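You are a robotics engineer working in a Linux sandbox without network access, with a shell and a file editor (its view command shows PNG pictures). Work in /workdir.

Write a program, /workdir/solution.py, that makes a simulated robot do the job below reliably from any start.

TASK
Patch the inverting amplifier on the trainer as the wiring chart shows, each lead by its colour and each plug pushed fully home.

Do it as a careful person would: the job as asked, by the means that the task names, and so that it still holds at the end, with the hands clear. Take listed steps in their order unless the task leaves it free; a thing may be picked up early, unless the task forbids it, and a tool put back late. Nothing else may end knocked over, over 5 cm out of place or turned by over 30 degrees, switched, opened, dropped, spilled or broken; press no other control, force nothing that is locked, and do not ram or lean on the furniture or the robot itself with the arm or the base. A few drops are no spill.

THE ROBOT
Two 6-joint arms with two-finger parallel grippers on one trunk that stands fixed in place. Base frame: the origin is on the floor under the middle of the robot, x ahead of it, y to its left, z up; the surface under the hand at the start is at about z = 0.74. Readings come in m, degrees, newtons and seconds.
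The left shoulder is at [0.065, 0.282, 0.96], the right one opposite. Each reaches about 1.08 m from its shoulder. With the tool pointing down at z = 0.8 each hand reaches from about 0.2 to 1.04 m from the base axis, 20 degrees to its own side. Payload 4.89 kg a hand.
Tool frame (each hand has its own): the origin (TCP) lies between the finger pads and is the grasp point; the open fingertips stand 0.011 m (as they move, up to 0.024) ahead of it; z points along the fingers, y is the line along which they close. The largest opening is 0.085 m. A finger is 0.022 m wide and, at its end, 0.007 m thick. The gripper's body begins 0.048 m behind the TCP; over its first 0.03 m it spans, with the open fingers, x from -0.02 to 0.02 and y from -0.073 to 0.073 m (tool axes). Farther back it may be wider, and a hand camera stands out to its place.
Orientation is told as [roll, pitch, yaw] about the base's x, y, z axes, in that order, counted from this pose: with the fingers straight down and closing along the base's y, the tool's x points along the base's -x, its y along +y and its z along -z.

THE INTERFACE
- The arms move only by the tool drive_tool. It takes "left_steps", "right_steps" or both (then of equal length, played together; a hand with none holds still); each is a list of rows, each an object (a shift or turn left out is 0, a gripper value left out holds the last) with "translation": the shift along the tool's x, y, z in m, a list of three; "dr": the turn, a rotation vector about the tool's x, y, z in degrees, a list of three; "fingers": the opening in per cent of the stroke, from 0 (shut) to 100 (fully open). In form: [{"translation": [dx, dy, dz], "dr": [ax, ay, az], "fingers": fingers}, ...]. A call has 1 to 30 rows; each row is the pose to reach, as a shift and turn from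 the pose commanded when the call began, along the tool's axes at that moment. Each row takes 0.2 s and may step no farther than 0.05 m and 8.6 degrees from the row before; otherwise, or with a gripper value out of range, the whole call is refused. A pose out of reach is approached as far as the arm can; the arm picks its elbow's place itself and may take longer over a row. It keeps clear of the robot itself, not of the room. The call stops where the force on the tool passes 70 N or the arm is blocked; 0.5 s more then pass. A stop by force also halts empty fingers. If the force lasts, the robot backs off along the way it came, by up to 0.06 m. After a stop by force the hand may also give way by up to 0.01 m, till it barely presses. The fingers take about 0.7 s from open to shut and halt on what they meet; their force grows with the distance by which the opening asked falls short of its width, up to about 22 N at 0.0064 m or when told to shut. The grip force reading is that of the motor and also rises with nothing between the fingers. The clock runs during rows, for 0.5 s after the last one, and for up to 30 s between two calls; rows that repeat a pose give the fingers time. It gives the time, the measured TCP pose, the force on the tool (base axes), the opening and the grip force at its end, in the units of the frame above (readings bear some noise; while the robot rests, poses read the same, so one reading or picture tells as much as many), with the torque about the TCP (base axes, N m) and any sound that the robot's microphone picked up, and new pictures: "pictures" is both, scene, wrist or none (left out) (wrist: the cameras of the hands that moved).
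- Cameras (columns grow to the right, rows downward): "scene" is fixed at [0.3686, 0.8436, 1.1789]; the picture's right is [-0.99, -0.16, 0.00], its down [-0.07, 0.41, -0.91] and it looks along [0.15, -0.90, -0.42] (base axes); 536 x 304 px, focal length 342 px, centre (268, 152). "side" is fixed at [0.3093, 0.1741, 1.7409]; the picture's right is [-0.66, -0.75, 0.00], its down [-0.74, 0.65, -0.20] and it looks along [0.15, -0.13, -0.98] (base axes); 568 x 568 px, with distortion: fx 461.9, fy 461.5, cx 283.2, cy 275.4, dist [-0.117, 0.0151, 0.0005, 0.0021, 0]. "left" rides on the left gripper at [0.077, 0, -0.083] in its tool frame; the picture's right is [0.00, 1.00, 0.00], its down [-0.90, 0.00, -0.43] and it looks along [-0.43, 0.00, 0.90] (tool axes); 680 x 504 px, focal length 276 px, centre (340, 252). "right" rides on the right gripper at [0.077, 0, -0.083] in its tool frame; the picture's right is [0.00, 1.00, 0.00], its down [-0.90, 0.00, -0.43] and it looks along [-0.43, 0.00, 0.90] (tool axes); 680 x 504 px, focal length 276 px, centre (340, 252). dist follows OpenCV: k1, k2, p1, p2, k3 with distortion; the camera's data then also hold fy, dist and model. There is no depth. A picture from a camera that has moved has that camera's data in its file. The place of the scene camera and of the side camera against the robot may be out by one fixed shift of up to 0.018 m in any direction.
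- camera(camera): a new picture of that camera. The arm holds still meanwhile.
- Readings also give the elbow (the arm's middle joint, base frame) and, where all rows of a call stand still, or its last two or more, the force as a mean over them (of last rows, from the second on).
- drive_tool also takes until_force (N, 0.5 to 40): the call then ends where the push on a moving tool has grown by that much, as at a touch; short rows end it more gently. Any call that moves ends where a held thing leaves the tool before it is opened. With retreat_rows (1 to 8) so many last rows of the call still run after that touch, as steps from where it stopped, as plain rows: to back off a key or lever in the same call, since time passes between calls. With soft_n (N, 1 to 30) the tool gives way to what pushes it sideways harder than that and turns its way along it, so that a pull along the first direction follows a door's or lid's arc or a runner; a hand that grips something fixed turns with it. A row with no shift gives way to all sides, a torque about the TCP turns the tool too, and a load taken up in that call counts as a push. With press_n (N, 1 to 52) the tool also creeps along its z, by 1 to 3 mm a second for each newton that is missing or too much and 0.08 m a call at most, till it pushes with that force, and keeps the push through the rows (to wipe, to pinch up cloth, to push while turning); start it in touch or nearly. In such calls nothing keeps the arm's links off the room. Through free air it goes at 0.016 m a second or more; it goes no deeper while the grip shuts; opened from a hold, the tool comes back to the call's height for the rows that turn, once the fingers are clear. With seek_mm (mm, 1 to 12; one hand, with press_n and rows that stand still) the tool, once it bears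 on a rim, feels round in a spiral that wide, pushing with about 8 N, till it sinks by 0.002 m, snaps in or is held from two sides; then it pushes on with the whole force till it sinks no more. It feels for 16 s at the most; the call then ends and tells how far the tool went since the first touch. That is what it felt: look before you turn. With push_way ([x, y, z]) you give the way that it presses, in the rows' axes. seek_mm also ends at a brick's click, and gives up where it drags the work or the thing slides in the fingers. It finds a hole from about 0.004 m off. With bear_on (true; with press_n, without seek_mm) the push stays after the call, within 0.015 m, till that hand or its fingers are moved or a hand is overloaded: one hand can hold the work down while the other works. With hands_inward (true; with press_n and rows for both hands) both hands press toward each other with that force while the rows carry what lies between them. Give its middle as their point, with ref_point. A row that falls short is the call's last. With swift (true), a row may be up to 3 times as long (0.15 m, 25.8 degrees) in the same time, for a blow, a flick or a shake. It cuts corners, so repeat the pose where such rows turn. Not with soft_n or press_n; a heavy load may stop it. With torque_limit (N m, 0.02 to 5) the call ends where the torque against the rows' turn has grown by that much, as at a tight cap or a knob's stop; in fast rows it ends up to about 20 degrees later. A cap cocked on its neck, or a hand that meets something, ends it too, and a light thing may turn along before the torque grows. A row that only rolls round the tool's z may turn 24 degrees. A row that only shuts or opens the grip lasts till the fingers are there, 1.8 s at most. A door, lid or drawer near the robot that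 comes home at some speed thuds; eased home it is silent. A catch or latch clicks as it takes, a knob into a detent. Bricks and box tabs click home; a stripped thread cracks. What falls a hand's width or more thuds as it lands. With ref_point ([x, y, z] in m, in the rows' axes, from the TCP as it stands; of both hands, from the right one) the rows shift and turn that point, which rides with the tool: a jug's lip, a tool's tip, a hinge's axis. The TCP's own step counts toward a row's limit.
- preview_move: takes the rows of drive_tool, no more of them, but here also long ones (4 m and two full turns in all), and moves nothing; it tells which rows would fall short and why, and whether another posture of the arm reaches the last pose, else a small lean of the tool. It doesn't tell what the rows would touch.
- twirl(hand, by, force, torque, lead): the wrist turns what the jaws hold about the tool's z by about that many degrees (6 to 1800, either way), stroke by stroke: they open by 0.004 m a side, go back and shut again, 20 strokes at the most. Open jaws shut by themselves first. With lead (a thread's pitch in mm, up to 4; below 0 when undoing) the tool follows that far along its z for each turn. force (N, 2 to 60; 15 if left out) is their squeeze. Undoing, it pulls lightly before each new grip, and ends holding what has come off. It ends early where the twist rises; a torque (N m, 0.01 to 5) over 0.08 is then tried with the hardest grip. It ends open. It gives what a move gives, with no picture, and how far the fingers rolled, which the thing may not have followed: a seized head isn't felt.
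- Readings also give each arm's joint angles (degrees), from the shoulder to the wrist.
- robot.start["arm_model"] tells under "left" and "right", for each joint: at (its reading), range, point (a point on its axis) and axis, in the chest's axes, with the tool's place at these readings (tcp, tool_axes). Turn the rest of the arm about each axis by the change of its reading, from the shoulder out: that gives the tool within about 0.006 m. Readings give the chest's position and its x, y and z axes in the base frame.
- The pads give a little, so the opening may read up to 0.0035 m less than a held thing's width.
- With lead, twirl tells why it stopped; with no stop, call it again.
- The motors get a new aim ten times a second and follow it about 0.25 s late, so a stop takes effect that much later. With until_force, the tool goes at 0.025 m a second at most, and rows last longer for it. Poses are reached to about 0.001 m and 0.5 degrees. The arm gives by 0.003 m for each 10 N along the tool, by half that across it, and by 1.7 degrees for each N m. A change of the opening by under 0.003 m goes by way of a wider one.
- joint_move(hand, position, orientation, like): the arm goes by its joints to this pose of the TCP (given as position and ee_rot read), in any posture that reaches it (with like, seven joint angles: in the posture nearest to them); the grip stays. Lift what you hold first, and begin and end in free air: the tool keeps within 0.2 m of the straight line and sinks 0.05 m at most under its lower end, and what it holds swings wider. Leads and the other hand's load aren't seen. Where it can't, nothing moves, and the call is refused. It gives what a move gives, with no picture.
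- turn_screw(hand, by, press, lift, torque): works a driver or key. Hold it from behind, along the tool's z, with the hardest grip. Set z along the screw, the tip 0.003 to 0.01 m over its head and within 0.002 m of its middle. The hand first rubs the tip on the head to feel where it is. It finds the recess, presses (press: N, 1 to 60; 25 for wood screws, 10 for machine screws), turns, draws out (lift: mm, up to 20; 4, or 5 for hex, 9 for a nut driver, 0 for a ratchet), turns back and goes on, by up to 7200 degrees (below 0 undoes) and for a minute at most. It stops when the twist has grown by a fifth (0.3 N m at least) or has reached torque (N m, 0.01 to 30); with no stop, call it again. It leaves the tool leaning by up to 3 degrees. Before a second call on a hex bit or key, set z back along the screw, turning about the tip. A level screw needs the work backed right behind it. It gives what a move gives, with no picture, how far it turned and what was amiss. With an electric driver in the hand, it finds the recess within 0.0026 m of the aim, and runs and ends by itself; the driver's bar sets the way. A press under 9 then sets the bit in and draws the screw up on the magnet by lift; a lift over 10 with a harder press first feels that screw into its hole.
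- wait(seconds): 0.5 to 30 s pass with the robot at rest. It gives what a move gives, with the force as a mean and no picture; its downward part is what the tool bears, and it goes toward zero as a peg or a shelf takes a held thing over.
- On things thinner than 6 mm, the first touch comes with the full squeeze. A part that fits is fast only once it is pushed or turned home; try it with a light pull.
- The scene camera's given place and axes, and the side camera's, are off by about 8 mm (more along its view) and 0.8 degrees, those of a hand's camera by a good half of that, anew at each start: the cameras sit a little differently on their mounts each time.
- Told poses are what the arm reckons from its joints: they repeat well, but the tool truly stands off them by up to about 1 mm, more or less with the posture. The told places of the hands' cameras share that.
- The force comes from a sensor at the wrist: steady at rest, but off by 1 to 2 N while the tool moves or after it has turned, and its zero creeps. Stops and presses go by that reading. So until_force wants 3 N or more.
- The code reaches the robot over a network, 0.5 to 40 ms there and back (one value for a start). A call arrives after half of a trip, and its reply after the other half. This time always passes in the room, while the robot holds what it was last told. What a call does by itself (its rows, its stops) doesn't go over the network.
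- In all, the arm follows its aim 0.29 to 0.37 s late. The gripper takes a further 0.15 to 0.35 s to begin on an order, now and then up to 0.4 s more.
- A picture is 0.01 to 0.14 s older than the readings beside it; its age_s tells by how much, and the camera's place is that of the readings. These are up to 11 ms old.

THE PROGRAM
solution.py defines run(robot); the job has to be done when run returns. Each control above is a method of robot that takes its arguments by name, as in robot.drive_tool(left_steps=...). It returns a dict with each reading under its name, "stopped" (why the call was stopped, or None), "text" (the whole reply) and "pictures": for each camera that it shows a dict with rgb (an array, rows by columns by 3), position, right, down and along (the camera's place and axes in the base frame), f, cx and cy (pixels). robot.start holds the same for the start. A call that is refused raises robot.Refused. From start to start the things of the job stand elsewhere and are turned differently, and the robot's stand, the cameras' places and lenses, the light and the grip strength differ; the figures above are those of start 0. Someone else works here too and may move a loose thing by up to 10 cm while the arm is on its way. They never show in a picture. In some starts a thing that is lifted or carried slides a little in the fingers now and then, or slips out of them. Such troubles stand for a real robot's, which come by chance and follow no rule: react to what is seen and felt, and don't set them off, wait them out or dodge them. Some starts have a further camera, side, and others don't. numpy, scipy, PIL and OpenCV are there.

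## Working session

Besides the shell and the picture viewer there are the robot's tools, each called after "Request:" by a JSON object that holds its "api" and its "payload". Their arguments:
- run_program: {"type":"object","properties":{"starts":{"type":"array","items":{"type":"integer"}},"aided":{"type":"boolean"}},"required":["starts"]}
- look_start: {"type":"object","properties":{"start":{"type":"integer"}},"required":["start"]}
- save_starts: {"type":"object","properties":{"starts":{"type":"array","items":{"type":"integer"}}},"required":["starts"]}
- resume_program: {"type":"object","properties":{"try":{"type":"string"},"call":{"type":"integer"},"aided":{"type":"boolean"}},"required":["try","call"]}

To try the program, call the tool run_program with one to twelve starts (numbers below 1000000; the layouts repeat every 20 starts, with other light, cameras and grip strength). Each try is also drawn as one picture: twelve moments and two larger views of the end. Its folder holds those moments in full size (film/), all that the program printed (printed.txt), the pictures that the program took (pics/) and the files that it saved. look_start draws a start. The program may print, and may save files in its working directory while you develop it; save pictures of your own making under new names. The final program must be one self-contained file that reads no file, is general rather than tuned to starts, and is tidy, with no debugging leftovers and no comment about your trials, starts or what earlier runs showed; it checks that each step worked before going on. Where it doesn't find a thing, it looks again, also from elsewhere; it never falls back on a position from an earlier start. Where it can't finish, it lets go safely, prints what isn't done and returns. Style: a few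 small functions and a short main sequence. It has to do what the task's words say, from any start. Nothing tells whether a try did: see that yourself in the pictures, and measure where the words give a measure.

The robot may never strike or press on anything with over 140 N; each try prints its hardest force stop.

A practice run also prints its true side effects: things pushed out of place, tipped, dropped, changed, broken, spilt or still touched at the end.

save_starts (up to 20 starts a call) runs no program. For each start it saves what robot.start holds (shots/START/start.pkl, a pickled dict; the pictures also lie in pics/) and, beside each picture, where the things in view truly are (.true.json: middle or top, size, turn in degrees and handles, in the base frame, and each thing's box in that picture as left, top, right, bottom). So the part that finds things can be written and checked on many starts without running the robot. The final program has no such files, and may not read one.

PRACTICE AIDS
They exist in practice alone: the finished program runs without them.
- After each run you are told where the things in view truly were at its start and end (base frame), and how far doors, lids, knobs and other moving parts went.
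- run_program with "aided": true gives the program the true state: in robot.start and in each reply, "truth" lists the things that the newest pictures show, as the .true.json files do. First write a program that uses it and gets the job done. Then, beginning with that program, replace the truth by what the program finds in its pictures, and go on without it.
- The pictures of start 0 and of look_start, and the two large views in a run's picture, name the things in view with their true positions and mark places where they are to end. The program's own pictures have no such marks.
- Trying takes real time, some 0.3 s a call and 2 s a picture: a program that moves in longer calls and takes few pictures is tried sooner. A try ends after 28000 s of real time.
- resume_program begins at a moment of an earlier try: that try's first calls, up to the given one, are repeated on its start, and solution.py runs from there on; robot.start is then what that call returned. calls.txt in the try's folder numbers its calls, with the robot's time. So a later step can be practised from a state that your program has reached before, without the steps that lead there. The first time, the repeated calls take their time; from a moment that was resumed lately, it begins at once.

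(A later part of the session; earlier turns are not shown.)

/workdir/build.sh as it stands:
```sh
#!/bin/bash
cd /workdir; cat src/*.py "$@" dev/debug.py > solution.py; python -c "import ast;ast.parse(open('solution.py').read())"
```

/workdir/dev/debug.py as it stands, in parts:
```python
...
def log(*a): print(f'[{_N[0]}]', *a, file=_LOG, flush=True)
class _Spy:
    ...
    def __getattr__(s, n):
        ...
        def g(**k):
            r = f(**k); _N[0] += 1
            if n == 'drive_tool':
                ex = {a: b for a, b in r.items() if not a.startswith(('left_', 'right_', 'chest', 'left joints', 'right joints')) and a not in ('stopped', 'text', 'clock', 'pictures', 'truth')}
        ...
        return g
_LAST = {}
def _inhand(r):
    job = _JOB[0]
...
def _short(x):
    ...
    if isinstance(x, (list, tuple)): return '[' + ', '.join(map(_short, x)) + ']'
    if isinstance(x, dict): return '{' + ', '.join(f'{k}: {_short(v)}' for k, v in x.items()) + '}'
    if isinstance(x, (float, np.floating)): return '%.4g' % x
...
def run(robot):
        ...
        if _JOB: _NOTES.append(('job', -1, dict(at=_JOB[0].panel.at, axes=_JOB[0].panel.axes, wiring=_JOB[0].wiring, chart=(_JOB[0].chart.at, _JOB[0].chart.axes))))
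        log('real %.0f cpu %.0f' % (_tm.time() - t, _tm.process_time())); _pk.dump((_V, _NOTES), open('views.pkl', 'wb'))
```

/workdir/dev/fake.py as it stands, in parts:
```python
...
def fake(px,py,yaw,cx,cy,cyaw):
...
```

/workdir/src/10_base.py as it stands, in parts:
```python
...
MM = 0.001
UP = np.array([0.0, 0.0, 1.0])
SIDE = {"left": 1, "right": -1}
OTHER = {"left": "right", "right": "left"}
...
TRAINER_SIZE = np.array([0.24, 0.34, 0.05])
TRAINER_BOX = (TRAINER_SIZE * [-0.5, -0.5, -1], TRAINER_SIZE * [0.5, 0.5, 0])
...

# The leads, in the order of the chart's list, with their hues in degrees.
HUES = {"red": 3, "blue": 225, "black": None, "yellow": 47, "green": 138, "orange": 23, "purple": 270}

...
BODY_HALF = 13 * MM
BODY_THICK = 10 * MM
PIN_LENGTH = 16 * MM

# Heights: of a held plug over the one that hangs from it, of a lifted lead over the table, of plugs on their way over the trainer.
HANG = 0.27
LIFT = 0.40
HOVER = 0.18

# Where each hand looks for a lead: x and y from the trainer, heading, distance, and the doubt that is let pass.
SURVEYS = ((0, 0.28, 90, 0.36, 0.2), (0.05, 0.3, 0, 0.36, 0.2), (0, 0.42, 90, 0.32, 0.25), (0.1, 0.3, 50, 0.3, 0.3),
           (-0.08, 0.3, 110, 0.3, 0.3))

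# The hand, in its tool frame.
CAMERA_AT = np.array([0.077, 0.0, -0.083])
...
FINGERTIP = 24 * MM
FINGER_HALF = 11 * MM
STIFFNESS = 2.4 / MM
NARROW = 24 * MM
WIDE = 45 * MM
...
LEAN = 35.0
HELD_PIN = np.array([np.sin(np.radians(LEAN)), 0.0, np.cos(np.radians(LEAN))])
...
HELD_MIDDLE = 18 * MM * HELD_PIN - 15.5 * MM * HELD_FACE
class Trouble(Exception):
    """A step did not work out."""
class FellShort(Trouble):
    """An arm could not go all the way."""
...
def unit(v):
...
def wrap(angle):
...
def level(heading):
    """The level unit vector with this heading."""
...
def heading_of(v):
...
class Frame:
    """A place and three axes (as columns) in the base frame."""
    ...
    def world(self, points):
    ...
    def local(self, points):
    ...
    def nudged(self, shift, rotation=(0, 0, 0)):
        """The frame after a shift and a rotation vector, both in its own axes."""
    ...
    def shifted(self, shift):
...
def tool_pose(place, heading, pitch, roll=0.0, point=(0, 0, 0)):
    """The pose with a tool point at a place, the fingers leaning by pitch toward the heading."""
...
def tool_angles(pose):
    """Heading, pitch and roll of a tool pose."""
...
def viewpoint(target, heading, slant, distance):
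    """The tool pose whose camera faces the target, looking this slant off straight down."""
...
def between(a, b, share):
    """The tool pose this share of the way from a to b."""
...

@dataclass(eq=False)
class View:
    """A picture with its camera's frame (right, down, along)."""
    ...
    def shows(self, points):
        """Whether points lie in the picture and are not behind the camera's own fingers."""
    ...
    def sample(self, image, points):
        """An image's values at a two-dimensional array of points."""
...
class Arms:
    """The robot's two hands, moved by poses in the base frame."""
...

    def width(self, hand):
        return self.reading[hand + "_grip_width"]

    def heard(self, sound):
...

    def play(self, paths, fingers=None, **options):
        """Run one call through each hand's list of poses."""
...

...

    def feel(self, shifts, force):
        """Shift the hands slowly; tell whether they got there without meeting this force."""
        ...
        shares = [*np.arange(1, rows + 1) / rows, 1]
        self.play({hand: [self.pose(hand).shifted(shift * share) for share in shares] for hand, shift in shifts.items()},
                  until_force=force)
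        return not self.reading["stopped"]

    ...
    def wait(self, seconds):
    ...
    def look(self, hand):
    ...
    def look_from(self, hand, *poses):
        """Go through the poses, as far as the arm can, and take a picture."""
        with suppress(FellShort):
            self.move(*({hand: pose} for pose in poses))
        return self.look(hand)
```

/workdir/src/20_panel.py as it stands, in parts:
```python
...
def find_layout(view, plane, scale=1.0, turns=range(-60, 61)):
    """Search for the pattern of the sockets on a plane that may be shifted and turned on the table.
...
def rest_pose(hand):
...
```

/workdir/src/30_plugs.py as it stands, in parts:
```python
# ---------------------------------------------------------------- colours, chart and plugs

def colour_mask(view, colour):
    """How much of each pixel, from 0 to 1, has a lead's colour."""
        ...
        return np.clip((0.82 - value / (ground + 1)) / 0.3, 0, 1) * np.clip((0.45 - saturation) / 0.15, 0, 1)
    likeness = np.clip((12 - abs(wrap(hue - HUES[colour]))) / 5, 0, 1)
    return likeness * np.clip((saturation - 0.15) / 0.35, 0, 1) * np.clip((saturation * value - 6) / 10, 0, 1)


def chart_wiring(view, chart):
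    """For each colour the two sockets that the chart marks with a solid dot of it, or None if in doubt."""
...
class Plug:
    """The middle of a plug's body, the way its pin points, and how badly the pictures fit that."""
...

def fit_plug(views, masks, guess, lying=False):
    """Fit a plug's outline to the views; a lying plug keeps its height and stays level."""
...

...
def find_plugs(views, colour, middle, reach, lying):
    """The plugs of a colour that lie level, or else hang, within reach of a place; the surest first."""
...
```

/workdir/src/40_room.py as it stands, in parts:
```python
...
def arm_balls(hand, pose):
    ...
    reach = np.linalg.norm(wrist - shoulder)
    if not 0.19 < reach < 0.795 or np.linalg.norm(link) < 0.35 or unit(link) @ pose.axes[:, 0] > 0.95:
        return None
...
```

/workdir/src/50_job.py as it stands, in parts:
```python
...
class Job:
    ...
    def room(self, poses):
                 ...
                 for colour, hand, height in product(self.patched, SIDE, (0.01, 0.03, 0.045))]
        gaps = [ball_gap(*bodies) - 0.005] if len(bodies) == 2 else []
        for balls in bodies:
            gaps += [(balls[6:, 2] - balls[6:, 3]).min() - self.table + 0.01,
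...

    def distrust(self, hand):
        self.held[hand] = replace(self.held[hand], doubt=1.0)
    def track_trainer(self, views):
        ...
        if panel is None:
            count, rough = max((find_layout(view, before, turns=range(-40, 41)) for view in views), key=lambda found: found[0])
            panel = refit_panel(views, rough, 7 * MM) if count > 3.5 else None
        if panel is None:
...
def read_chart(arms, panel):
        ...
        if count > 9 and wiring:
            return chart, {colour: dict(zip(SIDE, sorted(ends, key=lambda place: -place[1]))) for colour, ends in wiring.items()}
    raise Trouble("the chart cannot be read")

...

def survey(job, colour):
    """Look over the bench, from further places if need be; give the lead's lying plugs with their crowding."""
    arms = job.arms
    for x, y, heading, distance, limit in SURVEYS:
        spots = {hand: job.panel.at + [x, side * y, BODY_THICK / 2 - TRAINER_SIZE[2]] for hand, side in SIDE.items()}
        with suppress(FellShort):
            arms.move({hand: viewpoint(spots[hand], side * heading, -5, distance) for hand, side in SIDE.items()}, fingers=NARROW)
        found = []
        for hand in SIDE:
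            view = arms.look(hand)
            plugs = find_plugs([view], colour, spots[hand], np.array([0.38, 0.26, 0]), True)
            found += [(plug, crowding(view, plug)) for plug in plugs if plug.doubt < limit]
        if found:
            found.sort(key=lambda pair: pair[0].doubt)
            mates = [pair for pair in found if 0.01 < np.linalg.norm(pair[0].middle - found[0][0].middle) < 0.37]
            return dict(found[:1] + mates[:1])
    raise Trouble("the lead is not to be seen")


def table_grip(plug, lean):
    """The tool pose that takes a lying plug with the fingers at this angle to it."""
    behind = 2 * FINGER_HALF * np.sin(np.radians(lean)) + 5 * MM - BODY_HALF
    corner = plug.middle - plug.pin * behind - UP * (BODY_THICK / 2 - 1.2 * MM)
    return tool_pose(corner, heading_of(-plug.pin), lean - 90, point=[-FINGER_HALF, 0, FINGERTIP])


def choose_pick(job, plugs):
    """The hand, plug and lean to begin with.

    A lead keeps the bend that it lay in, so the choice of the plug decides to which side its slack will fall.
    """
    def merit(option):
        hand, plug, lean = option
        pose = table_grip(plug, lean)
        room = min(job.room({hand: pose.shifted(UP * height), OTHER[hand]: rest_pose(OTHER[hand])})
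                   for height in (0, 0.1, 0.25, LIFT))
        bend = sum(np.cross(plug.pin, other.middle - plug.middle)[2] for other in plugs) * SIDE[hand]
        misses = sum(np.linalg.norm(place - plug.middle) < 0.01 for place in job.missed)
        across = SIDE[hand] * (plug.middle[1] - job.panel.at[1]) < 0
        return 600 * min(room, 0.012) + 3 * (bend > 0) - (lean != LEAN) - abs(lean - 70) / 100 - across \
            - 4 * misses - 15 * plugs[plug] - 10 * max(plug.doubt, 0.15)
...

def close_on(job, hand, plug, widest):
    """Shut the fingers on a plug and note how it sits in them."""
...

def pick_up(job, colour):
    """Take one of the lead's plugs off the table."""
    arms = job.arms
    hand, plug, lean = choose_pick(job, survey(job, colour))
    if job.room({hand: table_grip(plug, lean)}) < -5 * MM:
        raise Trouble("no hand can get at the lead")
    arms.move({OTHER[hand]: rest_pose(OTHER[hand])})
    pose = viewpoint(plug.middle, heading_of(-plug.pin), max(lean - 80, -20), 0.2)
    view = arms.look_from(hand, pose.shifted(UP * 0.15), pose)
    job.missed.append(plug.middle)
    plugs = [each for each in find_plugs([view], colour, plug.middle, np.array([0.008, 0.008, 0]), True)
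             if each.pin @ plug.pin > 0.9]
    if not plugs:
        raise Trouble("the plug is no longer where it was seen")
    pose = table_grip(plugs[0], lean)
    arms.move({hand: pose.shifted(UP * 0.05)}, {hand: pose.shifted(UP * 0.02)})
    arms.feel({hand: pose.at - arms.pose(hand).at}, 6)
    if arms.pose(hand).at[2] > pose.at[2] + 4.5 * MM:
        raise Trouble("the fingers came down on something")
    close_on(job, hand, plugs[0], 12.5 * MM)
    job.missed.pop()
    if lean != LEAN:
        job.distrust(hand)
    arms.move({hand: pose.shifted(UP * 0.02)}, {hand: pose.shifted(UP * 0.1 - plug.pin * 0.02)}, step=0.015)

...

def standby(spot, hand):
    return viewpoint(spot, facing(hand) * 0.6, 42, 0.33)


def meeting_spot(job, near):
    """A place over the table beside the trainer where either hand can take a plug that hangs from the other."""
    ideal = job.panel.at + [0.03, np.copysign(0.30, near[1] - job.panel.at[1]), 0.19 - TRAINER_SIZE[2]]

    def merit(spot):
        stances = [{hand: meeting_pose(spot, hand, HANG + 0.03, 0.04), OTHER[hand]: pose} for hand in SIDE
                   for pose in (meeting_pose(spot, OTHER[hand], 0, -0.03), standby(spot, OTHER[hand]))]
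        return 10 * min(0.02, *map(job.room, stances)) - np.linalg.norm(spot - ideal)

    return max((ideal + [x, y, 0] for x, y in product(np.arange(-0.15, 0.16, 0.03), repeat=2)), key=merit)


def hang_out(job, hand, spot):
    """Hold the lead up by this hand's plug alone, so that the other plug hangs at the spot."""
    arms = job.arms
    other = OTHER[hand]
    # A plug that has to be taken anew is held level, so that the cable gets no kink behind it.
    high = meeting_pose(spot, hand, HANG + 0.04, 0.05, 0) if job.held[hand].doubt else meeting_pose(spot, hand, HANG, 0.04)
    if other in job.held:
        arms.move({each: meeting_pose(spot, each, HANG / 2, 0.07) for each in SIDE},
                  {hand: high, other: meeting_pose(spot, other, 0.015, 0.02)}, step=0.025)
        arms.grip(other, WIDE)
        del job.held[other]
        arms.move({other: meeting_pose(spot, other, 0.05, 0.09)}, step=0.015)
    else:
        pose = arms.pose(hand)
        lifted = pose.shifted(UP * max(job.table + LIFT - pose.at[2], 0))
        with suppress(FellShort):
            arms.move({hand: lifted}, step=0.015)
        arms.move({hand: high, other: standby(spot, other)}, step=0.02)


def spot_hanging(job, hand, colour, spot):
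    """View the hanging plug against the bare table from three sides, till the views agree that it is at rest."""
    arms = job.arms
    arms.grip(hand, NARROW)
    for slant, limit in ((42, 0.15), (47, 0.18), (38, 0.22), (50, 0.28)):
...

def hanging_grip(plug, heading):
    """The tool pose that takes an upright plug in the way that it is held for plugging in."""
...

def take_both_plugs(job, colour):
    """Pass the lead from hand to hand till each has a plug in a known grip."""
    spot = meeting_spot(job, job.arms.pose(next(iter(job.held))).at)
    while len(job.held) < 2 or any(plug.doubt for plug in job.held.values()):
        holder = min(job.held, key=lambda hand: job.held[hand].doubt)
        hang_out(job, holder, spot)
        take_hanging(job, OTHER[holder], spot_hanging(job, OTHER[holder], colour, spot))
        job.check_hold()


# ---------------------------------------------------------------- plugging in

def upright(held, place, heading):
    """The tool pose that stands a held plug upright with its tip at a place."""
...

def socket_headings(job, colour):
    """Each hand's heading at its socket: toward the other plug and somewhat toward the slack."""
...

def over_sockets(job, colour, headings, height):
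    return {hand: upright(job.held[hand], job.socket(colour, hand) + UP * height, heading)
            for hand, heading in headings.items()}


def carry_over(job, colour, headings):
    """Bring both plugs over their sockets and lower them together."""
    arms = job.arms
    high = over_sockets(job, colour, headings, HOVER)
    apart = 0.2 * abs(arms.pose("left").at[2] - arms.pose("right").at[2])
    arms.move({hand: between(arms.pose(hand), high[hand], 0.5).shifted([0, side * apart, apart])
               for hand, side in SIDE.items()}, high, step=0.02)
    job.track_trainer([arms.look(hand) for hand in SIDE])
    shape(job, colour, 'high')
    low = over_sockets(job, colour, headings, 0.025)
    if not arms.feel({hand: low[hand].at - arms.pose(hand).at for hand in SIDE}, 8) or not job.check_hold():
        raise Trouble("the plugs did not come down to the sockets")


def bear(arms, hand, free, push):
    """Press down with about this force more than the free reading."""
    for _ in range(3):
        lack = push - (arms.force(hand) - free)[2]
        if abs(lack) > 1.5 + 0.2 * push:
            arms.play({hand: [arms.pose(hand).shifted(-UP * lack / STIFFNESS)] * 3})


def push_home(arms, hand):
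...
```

View /workdir/v/m.png

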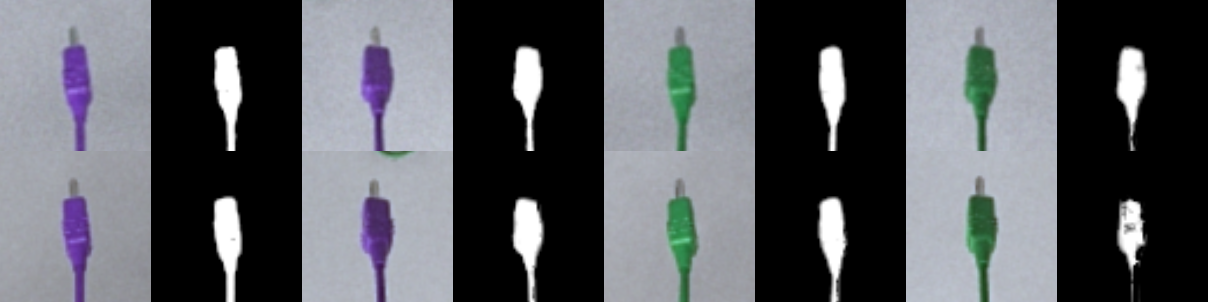

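```bash
cd /workdir && python - <<'E'
import re
def sub(f,a,b,n=1):
    s=open(f).read(); assert s.count(a)>=1,(f,a); open(f,'w').write(s.replace(a,b) if n==0 else s.replace(a,b,n))
f='src/10_base.py'
sub(f,'''# The leads, in the order of the chart's list, with their hues in degrees.
HUES = {"red": 3, "blue": 225, "black": None, "yellow": 47, "green": 138, "orange": 23, "purple": 270}''',
'''# The leads, in the order of the chart's list, each with its hue and how far that may be off, in degrees.
HUES = {"red": (2, 13), "blue": (225, 12), "black": None, "yellow": (49, 14), "green": (136, 25),
        "orange": (24, 12), "purple": (270, 20)}''')
sub(f,'''# Heights: of a held plug over the one that hangs from it, of a lifted lead over the table, of plugs on their way over the trainer.
HANG = 0.27
LIFT = 0.40
HOVER = 0.18

# Where each hand looks for a lead: x and y from the trainer, heading, distance, and the doubt that is let pass.
SURVEYS = ((0, 0.28, 90, 0.36, 0.2), (0.05, 0.3, 0, 0.36, 0.2), (0, 0.42, 90, 0.32, 0.25), (0.1, 0.3, 50, 0.3, 0.3),
           (-0.08, 0.3, 110, 0.3, 0.3))
''','''HANG = 0.27  # height of a held plug over the one that hangs from it
LIFT = 0.40  # height that takes a whole lead off the ground
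HOVER = 0.18  # height of plugs on their way over the trainer

# Where each hand looks for a lead: a place told from the trainer's face, heading, slant, distance, doubt let pass.
SURVEYS = (
    ((0.0, 0.28, -0.05), 90, -5, 0.36, 0.18),
    ((-0.04, 0.3, -0.05), 0, -15, 0.36, 0.18),
    ((0.0, 0.42, -0.05), 90, -5, 0.32, 0.2),
    ((0.0, 0.1, 0.0), 90, -10, 0.3, 0.2),
    ((0.1, 0.3, -0.05), 50, -5, 0.3, 0.28),
    ((-0.1, 0.3, -0.05), 60, -20, 0.3, 0.28),
)
''')
sub(f,'STIFFNESS = 2.4 / MM','STIFFNESS = 2.8 / MM')
s=open(f).read(); a=s.index('    def play('); b=s.index('    def feel(')
s=s[:a]+'''    def rows(self, paths, fingers=None):
        """Each hand's list of poses as the rows of a call."""
        steps = {}
        for hand, path in paths.items():
            start = self.pose(hand)
            grip = {} if fingers is None else {"fingers": fingers / STROKE * 100}
            steps[hand + "_steps"] = [
                {"translation": start.local(pose.at).tolist(),
                 "dr": Rotation.from_matrix(start.axes.T @ pose.axes).as_rotvec(degrees=True).tolist(),
                 **grip} for pose in path]
        return steps

    def reaches(self, *stations):
        paths = {hand: [station[hand] for station in stations] for hand in stations[0]}
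        return "fall short" not in self.robot.preview_move(**self.rows(paths))["text"]

    def play(self, paths, fingers=None, **options):
        try:
            self.reading = self.robot.drive_tool(**self.rows(paths, fingers), **options)
        except self.robot.Refused as refusal:
            raise Trouble(f"a move was refused: {refusal}") from refusal

    def move(self, *stations, step=0.04, fingers=None):
        """Go through the stations, each a dict of poses by hand, and come to rest."""
        paths = {hand: [self.pose(hand)] for station in stations for hand in station}
        for station in stations:
            legs = {hand: (path[-1], station.get(hand, path[-1])) for hand, path in paths.items()}
            count = 1 + int(max(strides(a, b, step, 6.5) for a, b in legs.values()))
            for hand, (a, b) in legs.items():
                paths[hand] += [between(a, b, (i + 1) / count) for i in range(count)]
        paths = {hand: path[1:] + path[-1:] for hand, path in paths.items()}
        for first in range(0, max(map(len, paths.values())), 30):
            part = {hand: path[first:first + 30] for hand, path in paths.items()}
            self.play(part, fingers)
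            if self.reading["stopped"]:
                raise Trouble(f"a move was stopped: {self.reading['stopped']}")
            for hand, path in part.items():
                if strides(self.pose(hand), path[-1], 0.009, 2.0) > 1:
                    raise FellShort(f"the {hand} hand fell short of its aim")

    def approach(self, *stations, **options):
        """Go through the stations as far as the arms can; if they fall short, each tries for the last one alone."""
        try:
            self.move(*stations, **options)
        except FellShort:
            for hand, pose in stations[-1].items():
                with suppress(FellShort):
                    self.move({hand: pose}, **options)

'''+s[b:]
s=s.replace('''        """Go through the poses, as far as the arm can, and take a picture."""
        with suppress(FellShort):
            self.move(*({hand: pose} for pose in poses))
''','''        self.approach(*({hand: pose} for pose in poses))
''')
s=s.replace('''        self.play({hand: [self.pose(hand).shifted(shift * share) for share in shares] for hand, shift in shifts.items()},
                  until_force=force)
''','''        paths = {hand: [self.pose(hand).shifted(shift * share) for share in shares] for hand, shift in shifts.items()}
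        self.play(paths, until_force=force)
''')
s=s.replace('''@dataclass(eq=False)
class View:''','''def strides(a, b, shift, angle):
    """How many steps of at most this shift and angle lie between two tool poses."""
    return max(np.linalg.norm(b.at - a.at) / shift, np.linalg.norm(tool_angles(b) - tool_angles(a)) / angle)


@dataclass(eq=False)
class View:''')
s=s.replace("NARROW = 24 * MM","STROKE = 85 * MM\nNARROW = 24 * MM")
open(f,'w').write(s)
sub('src/30_plugs.py',"""    likeness = np.clip((12 - abs(wrap(hue - HUES[colour]))) / 5, 0, 1)""","""    wanted, leeway = HUES[colour]
    likeness = np.clip((leeway - abs(wrap(hue - wanted))) / 5, 0, 1)""")
sub('src/40_room.py',"or unit(link) @ pose.axes[:, 0] > 0.95:","or is_wound_up:")
sub('src/40_room.py',"    if not 0.19 < reach","    is_wound_up = unit(link) @ pose.axes[:, 0] > 0.95 or abs(tool_angles(pose)[0] - swing) > 170\n    if not 0.19 < reach")
E
cp src/50_job.py dev/old2_50.py; python - <<'E'
s=open('/workdir/src/50_job.py').read()
def put(start,end,new):
    global s
    a=s.index(start); b=s.index(end,a) if end else len(s); s=s[:a]+new+s[b:]
def rep(a,b):
    global s
    assert a in s,a; s=s.replace(a,b)
rep('''        gaps = [ball_gap(*bodies) - 0.005] if len(bodies) == 2 else []
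''','''        gaps = []
        if len(bodies) == 2:
            gaps += [ball_gap(*bodies) - 0.005, ball_gap(*(balls[balls[:, 3] > 0.045] for balls in bodies)) - 0.02]
''')
rep('''            count, rough = max((find_layout(view, before, turns=range(-40, 41)) for view in views), key=lambda found: found[0])
''','''            count, rough = max((find_layout(view, before) for view in views), key=lambda found: found[0])
''')
rep('''            return chart, {colour: dict(zip(SIDE, sorted(ends, key=lambda place: -place[1]))) for colour, ends in wiring.items()}
''','''            return chart, {colour: dict(zip(SIDE, ends[np.argsort(-ends[:, 1])])) for colour, ends in wiring.items()}
''')
rep('''    def distrust(self, hand):''','''    def misses(self, plug):
        """How often picking up has failed at this plug's place."""
        return sum(np.linalg.norm(place - plug.middle) < 0.01 for place in self.missed)

    def distrust(self, hand):''')
put('def survey(','def close_on','''def survey(job, colour):
    """Look over the bench, from further places if need be; give the lead's lying plugs with their crowding."""
    arms = job.arms
    for (x, y, z), heading, slant, distance, limit in SURVEYS:
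        spots = {hand: job.panel.at + [x, side * y, z + BODY_THICK / 2] for hand, side in SIDE.items()}
        arms.approach({hand: viewpoint(spots[hand], side * heading, slant, distance) for hand, side in SIDE.items()},
                      fingers=NARROW)
        found = {}
        for hand in SIDE:
            view = arms.look(hand)
            plugs = find_plugs([view], colour, spots[hand], np.array([0.38, 0.26, 0]), True)
            found |= {plug: crowding(view, plug) for plug in plugs if job.misses(plug) < 2}
        plugs = sorted(found, key=lambda plug: plug.doubt)
        if plugs and plugs[0].doubt < limit:
            mates = [plug for plug in plugs if plug.doubt < plugs[0].doubt + 0.12
                     and 0.01 < np.linalg.norm(plug.middle - plugs[0].middle) < 0.37]
            return {plug: found[plug] for plug in plugs[:1] + mates[:1]}
    job.missed = []
    raise Trouble("the lead is not to be seen")


def table_grip(plug, lean):
    """The tool pose that takes a lying plug with the fingers at this angle to it; below zero, from the pin's end."""
    ahead = plug.pin * np.sign(lean)
    behind = 2 * FINGER_HALF * np.sin(np.radians(abs(lean))) + 5 * MM - BODY_HALF
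    corner = plug.middle - ahead * behind - UP * (BODY_THICK / 2 - 1.2 * MM)
    return tool_pose(corner, heading_of(-ahead), abs(lean) - 90, point=[-FINGER_HALF, 0, FINGERTIP])


def close_up(plug, lean):
    """The tool pose for a last look at a lying plug."""
    return viewpoint(plug.middle, heading_of(-plug.pin * lean), max(abs(lean) - 80, -20), 0.2)


def choose_pick(job, plugs):
    """The hand, plug and lean to begin with.

    A lead keeps the bend that it lay in, so this choice decides to which side its slack will fall.
    """
    def room(hand, plug, lean):
        poses = [table_grip(plug, lean).shifted(UP * height) for height in (0, 0.1, 0.25)] + [close_up(plug, lean)]
        return min(job.room({hand: pose, OTHER[hand]: rest_pose(OTHER[hand])}) for pose in poses)

    def merit(option):
        hand, plug, lean = option
        falls_away = sum(np.cross(plug.pin, other.middle - plug.middle)[2] for other in plugs) * SIDE[hand] * lean > 0
        across = SIDE[hand] * (plug.middle[1] - job.panel.at[1]) < 0
        return 600 * min(room(*option), 0.012) + 4 * falls_away - (lean != LEAN) - abs(lean - 70) / 200 \\
            - 2 * across - 4 * job.misses(plug) - 15 * plugs[plug] - 10 * max(plug.doubt, 0.18)

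    best = max(product(SIDE, plugs, (LEAN, 55, 70, 90, -90, -70, -55)), key=merit)
    if room(*best) < -5 * MM:
        raise Trouble("no hand can get at the lead")
    return best


''')
put('def pick_up(','# ------','''def pick_up(job, colour):
    """Take one of the lead's plugs off the table."""
    arms = job.arms
    hand, seen, lean = choose_pick(job, survey(job, colour))
    arms.approach({OTHER[hand]: rest_pose(OTHER[hand])})
    view = arms.look_from(hand, close_up(seen, lean).shifted(UP * 0.15), close_up(seen, lean))
    job.missed.append(seen.middle)
    plugs = find_plugs([view], colour, seen.middle, np.array([0.008, 0.008, 0]), True)
    plug = next((each for each in plugs if each.pin @ seen.pin > 0.9), None)
    if plug is None:
        raise Trouble("the plug is no longer where it was seen")
    pose = table_grip(plug, lean)
    arms.move({hand: pose.shifted(UP * 0.05)}, {hand: pose.shifted(UP * 0.02)})
    arms.feel({hand: pose.at - arms.pose(hand).at}, 6)
    if arms.pose(hand).at[2] > pose.at[2] + 4.5 * MM:
        raise Trouble("the fingers came down on something")
    close_on(job, hand, plug, 12.5 * MM)
    job.missed.pop()
    if lean != LEAN:
        job.distrust(hand)
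    arms.move({hand: pose.shifted(UP * 0.02)}, {hand: pose.shifted(UP * 0.1 - plug.pin * 0.02)}, step=0.015)


''')
put('def standby(','def spot_hanging','''def standby(spot, hand):
    return viewpoint(spot, facing(hand) * 0.6, 42, 0.33)


def holding_up(job, spot, hand):
    """The pose from which a hand lets the far plug hang at the spot."""
    held = job.held.get(hand)
    if held and held.doubt:
        # A plug that has to be taken anew is held about level, so that the cable gets no kink behind it.
        return meeting_pose(spot, hand, HANG + 0.04 - 0.04 * held.pin[2], np.copysign(0.05, held.pin[0]), 0)
    return meeting_pose(spot, hand, HANG, 0.04)


def meeting_spot(job, first):
    """A place over the table beside the trainer where either hand can take a plug that hangs from the other."""
    side = np.sign(job.arms.pose(first).at[1] - job.panel.at[1])
    ideal = job.panel.at + [0.03, side * 0.3, 0.14]

    def room(spot, holder):
        taker = OTHER[holder]
        return min(job.room({holder: holding_up(job, spot, holder).shifted(UP * 0.02), taker: pose})
                   for pose in (meeting_pose(spot, taker, 0, -0.03), standby(spot, taker)))

    return max((ideal + [x, y, 0] for x, y in product(np.arange(-0.15, 0.16, 0.03), repeat=2)),
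               key=lambda spot: sum(10 * min(0.02, room(spot, hand)) for hand in SIDE) - np.linalg.norm(spot - ideal))


def hang_out(job, hand, spot):
    """Hold the lead up by this hand's plug alone, so that the other plug hangs at the spot."""
    arms = job.arms
    other = OTHER[hand]
    high = holding_up(job, spot, hand)
    if other in job.held:
        arms.move({each: meeting_pose(spot, each, HANG / 2, 0.07) for each in SIDE},
                  {hand: high, other: meeting_pose(spot, other, 0.015, 0.02)}, step=0.025)
        arms.grip(other, WIDE)
        del job.held[other]
        arms.move({other: meeting_pose(spot, other, 0.05, 0.09)}, step=0.015)
    else:
        pose = arms.pose(hand)
        is_over_trainer = (abs(job.panel.local(pose.at)) < TRAINER_SIZE / 2)[:2].all()
        lack = job.table + LIFT + 0.1 * is_over_trainer - pose.at[2]
        arms.approach({hand: pose.shifted(UP * max(lack, 0))}, step=0.015)
        arms.approach({hand: high, other: standby(spot, other)}, step=0.02)


''')
put('def spot_hanging','def hanging_grip','''def lookouts(job, hand, spot, slant):
    """A row of poses round the spot, as far as may be with the bare table behind it."""
    poses = []
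    for heading in -SIDE[hand] * np.arange(-40, 81, 10):
        pose = viewpoint(spot, heading, slant, 0.27)
        beyond = spot + np.outer(np.arange(0, 0.3, 0.02), unit(spot - pose.world(CAMERA_AT)))
        is_clear = box_gap(np.pad(beyond, ((0, 0), (0, 1))), job.panel, *TRAINER_BOX) > 0.035
        if job.room({hand: pose, OTHER[hand]: job.arms.pose(OTHER[hand])}) > 0 and (is_clear or len(poses) < 6):
            poses = poses[-7:] + [pose]
    return poses


def spot_hanging(job, hand, colour, spot):
    """View the hanging plug from three sides, till the views agree that it is at rest."""
    arms = job.arms
    arms.grip(hand, NARROW)
    for slant, limit in ((42, 0.14), (47, 0.17), (38, 0.2), (50, 0.26)):
        poses = lookouts(job, hand, spot, slant)
        if len(poses) < 4:
            continue
        arms.wait(2)
        middle = poses[len(poses) // 2]
        views = [arms.look_from(hand, middle, pose) for pose in (poses[0], middle, poses[-1])]
        if not job.check_hold():
            raise Trouble("the lead has slipped out of the fingers")
        plugs = find_plugs(views, colour, spot, np.array([0.07, 0.07, 0.08]), False)
        if plugs and plugs[0].doubt < limit:
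            return plugs[0]
    put_down(job)
    raise Trouble("no plug is seen hanging free")


''')
put('def take_both_plugs','# ------','''def take_both_plugs(job, colour):
    """Pass the lead from hand to hand till each has a plug in a known grip."""
    spot = meeting_spot(job, job.surest_hand())
    for _ in range(4):
        if len(job.held) == 2 and not any(plug.doubt for plug in job.held.values()):
            return
        holder = job.surest_hand()
        hang_out(job, holder, spot)
        take_hanging(job, OTHER[holder], spot_hanging(job, OTHER[holder], colour, spot))
    raise Trouble("the plugs keep slipping")


''')
rep('''    def distrust(self, hand):''','''    def surest_hand(self):
        self.check_hold()
        if not self.held:
            raise Trouble("the lead has slipped out of the fingers")
        return min(self.held, key=lambda hand: self.held[hand].doubt)

    def distrust(self, hand):''')
put('def socket_headings','def carry_over','''def over_sockets(job, colour, headings, height):
    """The tool poses that stand the hands' plugs with their tips this high over their sockets."""
    return {hand: upright(job.held.get(hand, WELL_HELD), job.socket(colour, hand) + UP * height, heading)
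            for hand, heading in headings.items()}


def socket_headings(job, colour):
    """Each hand's heading at its socket: toward the other plug and somewhat toward the slack."""
    slack = heading_of(job.socket(colour, "left") - job.socket(colour, "right")) - 90

    def headings(offsets):
        return {hand: slack - SIDE[hand] * (90 - offset) for hand, offset in zip(SIDE, offsets)}

    def stations(offsets):
        return [over_sockets(job, colour, headings(offsets), height) for height in (HOVER, -PIN_LENGTH)]

    def merit(offsets):
        return min(0.013, *map(job.room, stations(offsets))) - 2e-6 * sum((offset - 35) ** 2 for offset in offsets)

    for offsets in sorted(product(range(-10, 91, 10), repeat=2), key=merit, reverse=True)[:20]:
        log('room', merit(offsets), offsets)
        if merit(offsets) > -0.012 and job.arms.reaches(*stations(offsets)):
            return headings(offsets)
    raise Trouble("the hands have no room at the sockets")


''')
put('def bear(',None,'''def press(arms, hand):
    """Bear down hard on a held plug and ease off again; tell if a snap was heard, and if it stayed down."""
    start, free = arms.pose(hand).at[2], arms.force(hand)[2]
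    snapped, push, given = False, 0.0, 0.0
    while push < 19 and given < 0.016:
        shift = (24 - push) / STIFFNESS
        arms.play({hand: [arms.pose(hand).shifted(-UP * shift)] * 3})
        snapped, push, given = snapped or arms.heard("snap"), arms.force(hand)[2] - free, given + shift
    pressed = arms.pose(hand)
    arms.play({hand: [pressed.shifted(UP * (given - start + pressed.at[2]))] * 3})
    log('spring %.1f sank %.1f push %.0f rest %.1f' % ((arms.pose(hand).at[2] - pressed.at[2]) * 1000, (start - pressed.at[2]) * 1000, push, arms.force(hand)[2] - free))
    return snapped, push > 12 and arms.pose(hand).at[2] < pressed.at[2] + 0.9 * MM


def push_home(job, colour, hand, heading):
    """Feel for the socket under a held plug and press it in; it is home if it snaps in and stays down."""
    arms = job.arms
    start = arms.pose(hand)
    arms.play({hand: [start] * 2}, press_n=16, seek_mm=6, push_way=(-UP @ start.axes).tolist())
    snapped = arms.heard("snap")
    if arms.pose(hand).at[2] > start.at[2] - 12 * MM and not snapped:
        return False
    snapped_late, stayed = press(arms, hand)
    if not (snapped or snapped_late):
        return False
    home = upright(WELL_HELD, job.socket(colour, hand) - UP * PIN_LENGTH, heading)
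    log('low %.1f' % ((home.at[2] - arms.pose(hand).at[2]) * 1000))
    if arms.pose(hand).at[2] < home.at[2] - 3.5 * MM:
        # The plug has slid so far back that the fingertips may have taken the push.
        arms.grip(hand, NARROW)
        take_standing(job, colour, hand, home)
        _, stayed = press(arms, hand)
    return stayed


def take_standing(job, colour, hand, pose):
    """Bring the open fingers to this pose and shut them on the plug that stands in its socket."""
    job.held.pop(hand, None)
    job.arms.feel({hand: pose.at - job.arms.pose(hand).at}, 6)
    close_on(job, hand, Plug(job.socket(colour, hand) + UP * BODY_HALF, -UP), 16 * MM)


def insert(job, colour, hand, heading):
    """Plug in one hand's plug; if it won't go home, sweep any cable off the socket with its pin and try again."""
    arms = job.arms
    for needs_sweep in (False, True):
        job.track_trainer([arms.look(each) for each in SIDE])
        pose = upright(job.held[hand], job.socket(colour, hand) + UP * 4 * MM, heading)
        if needs_sweep:
            spiral = [level(angle) * min(angle / 360, 1) * 0.014 - UP * 3 * MM for angle in range(0, 721, 30)]
            arms.move(*({hand: pose.shifted(shift)} for shift in spiral), step=0.01)
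        arms.move({hand: pose}, step=0.01)
        if not job.check_hold():
            raise Trouble("a plug has slipped out of the fingers")
        if push_home(job, colour, hand, heading):
            return
        arms.feel({hand: UP * (pose.at[2] + 0.02 - arms.pose(hand).at[2])}, 30)
        if not job.check_hold():
            raise Trouble("a plug has slipped out of the fingers")
    job.distrust(hand)
    raise Trouble("a plug does not go home")


# ---------------------------------------------------------------- letting go

def work_free(job, hand):
    """Lift an empty hand; where a loop holds it back, ease off and slip out to the side."""
    arms = job.arms
    for attempt in range(8):
        low = arms.pose(hand)
        if low.at[2] > job.table + CLEAR - 0.01 or arms.feel({hand: UP * (job.table + CLEAR - low.at[2])}, 4):
            return
        pose, force, torque = arms.pose(hand), arms.force(hand), arms.torque(hand)
        arms.feel({hand: -UP * np.clip(pose.at[2] - job.panel.at[2] - 0.06, 0.005, 0.035)}, 8)
        hook = np.cross(force - arms.force(hand), torque - arms.torque(hand))
        log('hook', force - arms.force(hand), hook @ pose.axes / np.sum((force - arms.force(hand)) ** 2))
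        away = heading_of(pose.axes[:, 1] * -np.sign(hook @ pose.axes[:, 1]))
        arms.feel({hand: level(away + (0, 0, 90, -90)[attempt % 4]) * 0.05}, 4)
    raise Trouble("a hand is caught in the leads")


def rise(job):
    """Lift both hands clear of everything on the bench."""
    arms = job.arms
    lacks = {hand: job.table + CLEAR - arms.pose(hand).at[2] for hand in SIDE}
    shifts = {hand: UP * lack for hand, lack in lacks.items() if lack > 0.01}
    if shifts and not arms.feel(shifts, 20 if job.held else 4):
        for hand in shifts.keys() - job.held.keys():
            work_free(job, hand)
    job.check_hold()


def withdraw(job):
    """Let go of the seated plugs and draw the hands out from among the loops without pulling at any."""
    arms = job.arms
    start = {hand: arms.pose(hand) for hand in SIDE}
    arms.play({hand: [start[hand]] * 3 for hand in SIDE}, NARROW)
    job.held = {}
    if not arms.feel({hand: -0.18 * start[hand].axes[:, 2] for hand in SIDE}, 4):
        arms.move({hand: between(arms.pose(hand), start[hand], 0.2) for hand in SIDE})
    rise(job)


def put_down(job):
    """Lay the held lead on the table beside the trainer."""
    arms = job.arms
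    hand = job.surest_hand()
    spot = meeting_spot(job, hand)
    hang_out(job, hand, spot)
    arms.approach({OTHER[hand]: rest_pose(OTHER[hand])})
    pose = arms.pose(hand)
    arms.approach({hand: pose.shifted([0.08, 0, job.table + 0.12 - pose.at[2]])}, step=0.015)
    arms.feel({hand: UP * (job.table + 0.04 - arms.pose(hand).at[2])}, 4)
    arms.grip(hand, WIDE)
    job.held = {}
    rise(job)


# ---------------------------------------------------------------- the job

def standing_plugs(job):
    """Look at the trainer from several sides; give the colour and hand of each plug that stands in its socket."""
    arms = job.arms
    views = []
    for hand, side in SIDE.items():
        arms.approach({OTHER[hand]: rest_pose(OTHER[hand])})
        views += [arms.look_from(hand, viewpoint(job.panel.at, side * heading, slant, 0.34))
                  for heading, slant in ((60, -25), (-20, 32))]
    with suppress(Trouble):
        job.track_trainer(views)
    shares = {(colour, hand): sorted(standing_share(view, colour, job.socket(colour, hand)) for view in views)
              for colour, hand in product(job.wiring, SIDE)}
    log('shares', {k: np.round(v, 2).tolist() for k, v in shares.items()})
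    return {plug for plug, share in shares.items() if share[-2] > 0.6}


def pull_out(job, colour, hand):
    """Take a plug out of its socket again."""
    arms = job.arms
    heading = socket_headings(job, colour)[hand]
    pose = upright(WELL_HELD, job.socket(colour, hand) - UP * PIN_LENGTH, heading)
    arms.move({OTHER[hand]: rest_pose(OTHER[hand])})
    arms.move({hand: pose.nudged([0, 0, -0.2])}, fingers=NARROW)
    take_standing(job, colour, hand, pose)
    job.distrust(hand)
    rise(job)


def patch(job, colour, standing=()):
    """Plug in one lead, wherever it is now; the hands that are named have a plug of it standing in its socket."""
    if standing:
        pull_out(job, colour, standing[0])
    elif not job.held:
        pick_up(job, colour)
    take_both_plugs(job, colour)
    headings = socket_headings(job, colour)
    carry_over(job, colour, headings)
    for hand in SIDE:
        insert(job, colour, hand, headings[hand])
    job.patched.append(colour)
    withdraw(job)


def keep_trying(job, colour, standing):
    for attempt in range(5):
        try:
            rise(job)
            if job.held and attempt in (3, 4):
                put_down(job)
            if colour in job.patched or attempt == 4:
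                return
            patch(job, colour, () if attempt else standing)
            return
        except Trouble as trouble:
            log('TROUBLE', colour, trouble)


def run(robot):
    job = Job(Arms(robot))
    _JOB.append(job)
    standing = set()
    for _ in range(3):
        for colour in patching_order(job.wiring):
            if colour not in job.patched and colour in ONLY:
                keep_trying(job, colour, [hand for hand in SIDE if (colour, hand) in standing])
        standing = standing_plugs(job)
        job.patched = [colour for colour in job.patched if all((colour, hand) in standing for hand in SIDE)]
        if len(job.patched) == len(ONLY):
            break
    job.arms.approach({hand: rest_pose(hand) for hand in SIDE})
    for colour in ONLY:
        if colour not in job.patched:
            print(f"Not done: the {colour} lead is not patched.")
''')
open('/workdir/src/50_job.py','w').write(s)
f='/workdir/src/10_base.py'; t=open(f).read()
t=t.replace('HOVER = 0.18  #','CLEAR = 0.25  # height of a hand that is clear of everything on the table\nHOVER = 0.18  #')
t=t.replace('''    def width(self''','''    def torque(self, hand):
        return np.array(self.reading[hand + "_wrist_torque"])

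    def width(self''')
open(f,'w').write(t)
f='/workdir/src/30_plugs.py'; t=open(f).read()
t=t.replace('''def fit_plug(''','''WELL_HELD = Plug(HELD_MIDDLE, HELD_PIN)


def fit_plug(''')
t+='''def standing_share(view, colour, socket):
    """How much of the place that a plug takes up over a socket has its colour."""
    sideways = unit(np.cross(socket - view.eye.at, UP))
    heights, offsets = np.meshgrid(np.arange(10, 33, 2), np.arange(-3, 4))
    points = socket + MM * (heights[..., None] * UP + offsets[..., None] * sideways)
    return np.mean(view.sample(colour_mask(view, colour), points) * view.shows(points))


'''
open(f,'w').write(t)
E
cat > dev/opt.py <<'E'

ONLY = list(HUES)
TRACE = ['read_chart','find_plugs','pick_up','choose_pick','hang_out','take_hanging','spot_hanging','socket_headings','insert','push_home','carry_over','withdraw','meeting_spot','patch','calibrate','work_free','put_down','pull_out','standing_plugs','take_standing']
E
python - <<'E'
f='/workdir/dev/debug.py'; s=open(f).read()
s=s.replace("f'{k}: {_short(v)}' for k, v","f'{_short(k)}: {_short(v)}' for k, v")
s=s.replace("            r = f(**k); _N[0] += 1\n","""            if _JOB: _STATE[_N[0]] = _pk.dumps(_snapshot(_JOB[0]))
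            r = f(**k); _N[0] += 1
            if n == 'preview_move' and 'fall short' in r['text']: log('  PREVIEW', r['text'][:200].replace('\\n', ' '))
""")
s=s.replace("_LAST = {}\n","""_LAST = {}; _STATE = {}
def _snapshot(j):
    return dict(panel=(j.panel.at.tolist(), j.panel.axes.tolist()), chart=(j.chart.at.tolist(), j.chart.axes.tolist()), table=float(j.table), wiring={c: {h: p.tolist() for h, p in e.items()} for c, e in j.wiring.items()},
                held={h: (p.middle.tolist(), p.pin.tolist(), float(p.doubt)) for h, p in j.held.items()}, patched=list(j.patched), mount={h: v.tolist() for h, v in j.arms.mount_error.items()}, white={h: v.tolist() for h, v in j.arms.white.items()})
def restore(robot, d):
    j = Job.__new__(Job); j.arms = Arms(robot); A = np.array
    j.panel = Frame(*map(A, d['panel'])); j.chart = Frame(*map(A, d['chart'])); j.table = d['table']; j.wiring = {c: {h: A(p) for h, p in e.items()} for c, e in d['wiring'].items()}
    j.held = {h: Plug(A(p[0]), A(p[1]), p[2]) for h, p in d['held'].items()}; j.patched = d['patched']; j.missed = []
    j.arms.mount_error = {h: A(v) for h, v in d['mount'].items()}; j.arms.white = {h: A(v) for h, v in d['white'].items()}
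    j.arms.wait(0.5); _JOB.append(j); return j
""")
s=s.replace("_pk.dump((_V, _NOTES), open('views.pkl', 'wb'))","_pk.dump((_V, _NOTES), open('views.pkl', 'wb')); _pk.dump(_STATE, open('state.pkl', 'wb'))")
open(f,'w').write(s)
E
./build.sh dev/opt.py; cat > /tmp/t.py <<'E'
import sys,re,json; sys.path.insert(0,'/workdir/dev'); from fake import *
for d in sorted(glob.glob('runs/014*'))+sorted(glob.glob('runs/006*')):
    r=Run(d); s=int(d.split('start')[1])%20
    if '006' in d:
        n=[x for x in r.notes if x[0]=='panel']
        m=re.search(r'< read_chart \[F\(\[([^\]]*)\] z\[[^\]]*\] h([-\d.]*)',open(d+'/log.txt').read())
        if not n: print(d,'no panel'); continue
        P=Frame(n[0][1],n[0][2]); c=np.array(m.group(1).split(),float) if m else P.at+[.3,.05,0]
        job=fake(P.at[0],P.at[1],heading_of(P.axes[:,0]),c[0],c[1],float(m.group(2)) if m else 0); ok=bool(m)
    else:
        j=[n for n in r.notes if n[0]=='job'][0][2]; job=fake(0,0,0,0,0,0); job.panel=Frame(j['at'],j['axes']); job.chart=Frame(*j['chart'])
        i=[i for i,v in enumerate(r.V) if 'read_chart' in v['tag']][-1]; w=chart_wiring(r.view(i,True),job.chart); ok=w is not None
    th={}
    for f in glob.glob(f'shots/{s}/pics/*.true.json'):
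        for t in json.load(open(f))['things']:
            if 'patch' in t['name']: th[(t['name'],tuple(t['centre']))]=t
    o=[]
    for c in HUES:
        L=[np.array(k[1]) for k in th if k[0]==c+' patch lead']; P=[np.array(k[1]) for k in th if k[0]==c+' patch plug']
        if len(P)==2:
            pin=unit((sum(P)/2-L[0])*[1,1,0]); pl={Plug(p,pin,0.05):0 for p in P}
            try:
                h,p,l=choose_pick(job,pl); fa=sum(np.cross(p.pin,q.middle-p.middle)[2] for q in pl)*SIDE[h]*l>0
                o.append(f'{c[:3]}:{h[0]}{l:.0f}'+('' if fa else '!'))
            except Trouble: o.append(c+' NONE')
    print(d[5:],ok,job.panel.at[:2].round(2),*o)
E
python /tmp/t.py
```

```text
014_start1 True [0.42 0.14] red:r35 blu:l35 bla:l35 yel:l35 gre:r35
014_start19 True [ 0.41 -0.03] red:r35 blu:l35 bla:l35 yel:l-55 gre:r90
014_start2 True [0.5  0.04] red:r35 blu:l35 bla:l35 yel:l-55 gre:r35
014_start20 True [0.49 0.04] red:r35 blu:l35 bla:l35 yel:l90 gre:r35
014_start5 True [0.56 0.02] red:r35 blu:l35 bla:l35 yel:l35 gre:r35
014_start7 True [ 0.64 -0.02] red:r35 blu:l35 bla:l35 yel:l70 gre:r35
006_start11 False [ 0.6  -0.02] red:r35 blu:l35 bla:l35 yel:l35 gre:r35
006_start13 False [ 0.43 -0.01] red:r35 blu:l70 bla:l35 yel:l35 gre:r35
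006_start14 False [0.37 0.08] red:r35 blu:l35 bla:l35 yel:l-55 gre:r90
runs/006_start15 no panel
006_start16 False [0.44 0.1 ] red:r35 blu:l35 bla:l35 yel:l35 gre:r35
006_start19 False [ 0.41 -0.03] red:r35 blu:l35 bla:l35 yel:l-55 gre:r90
006_start3 False [0.5 0.1] red:r35 blu:l55 bla:l35 yel:l35 gre:r35
006_start4 False [0.48 0.12] red:r35 blu:l35 bla:l35 yel:l35 gre:r35
006_start7 False [ 0.64 -0.02] red:r35 blu:l35 bla:l35 yel:l70 gre:r35
006_start8 False [0.38 0.09] red:r35 blu:l35 bla:l35 yel:l-55 gre:r35
```

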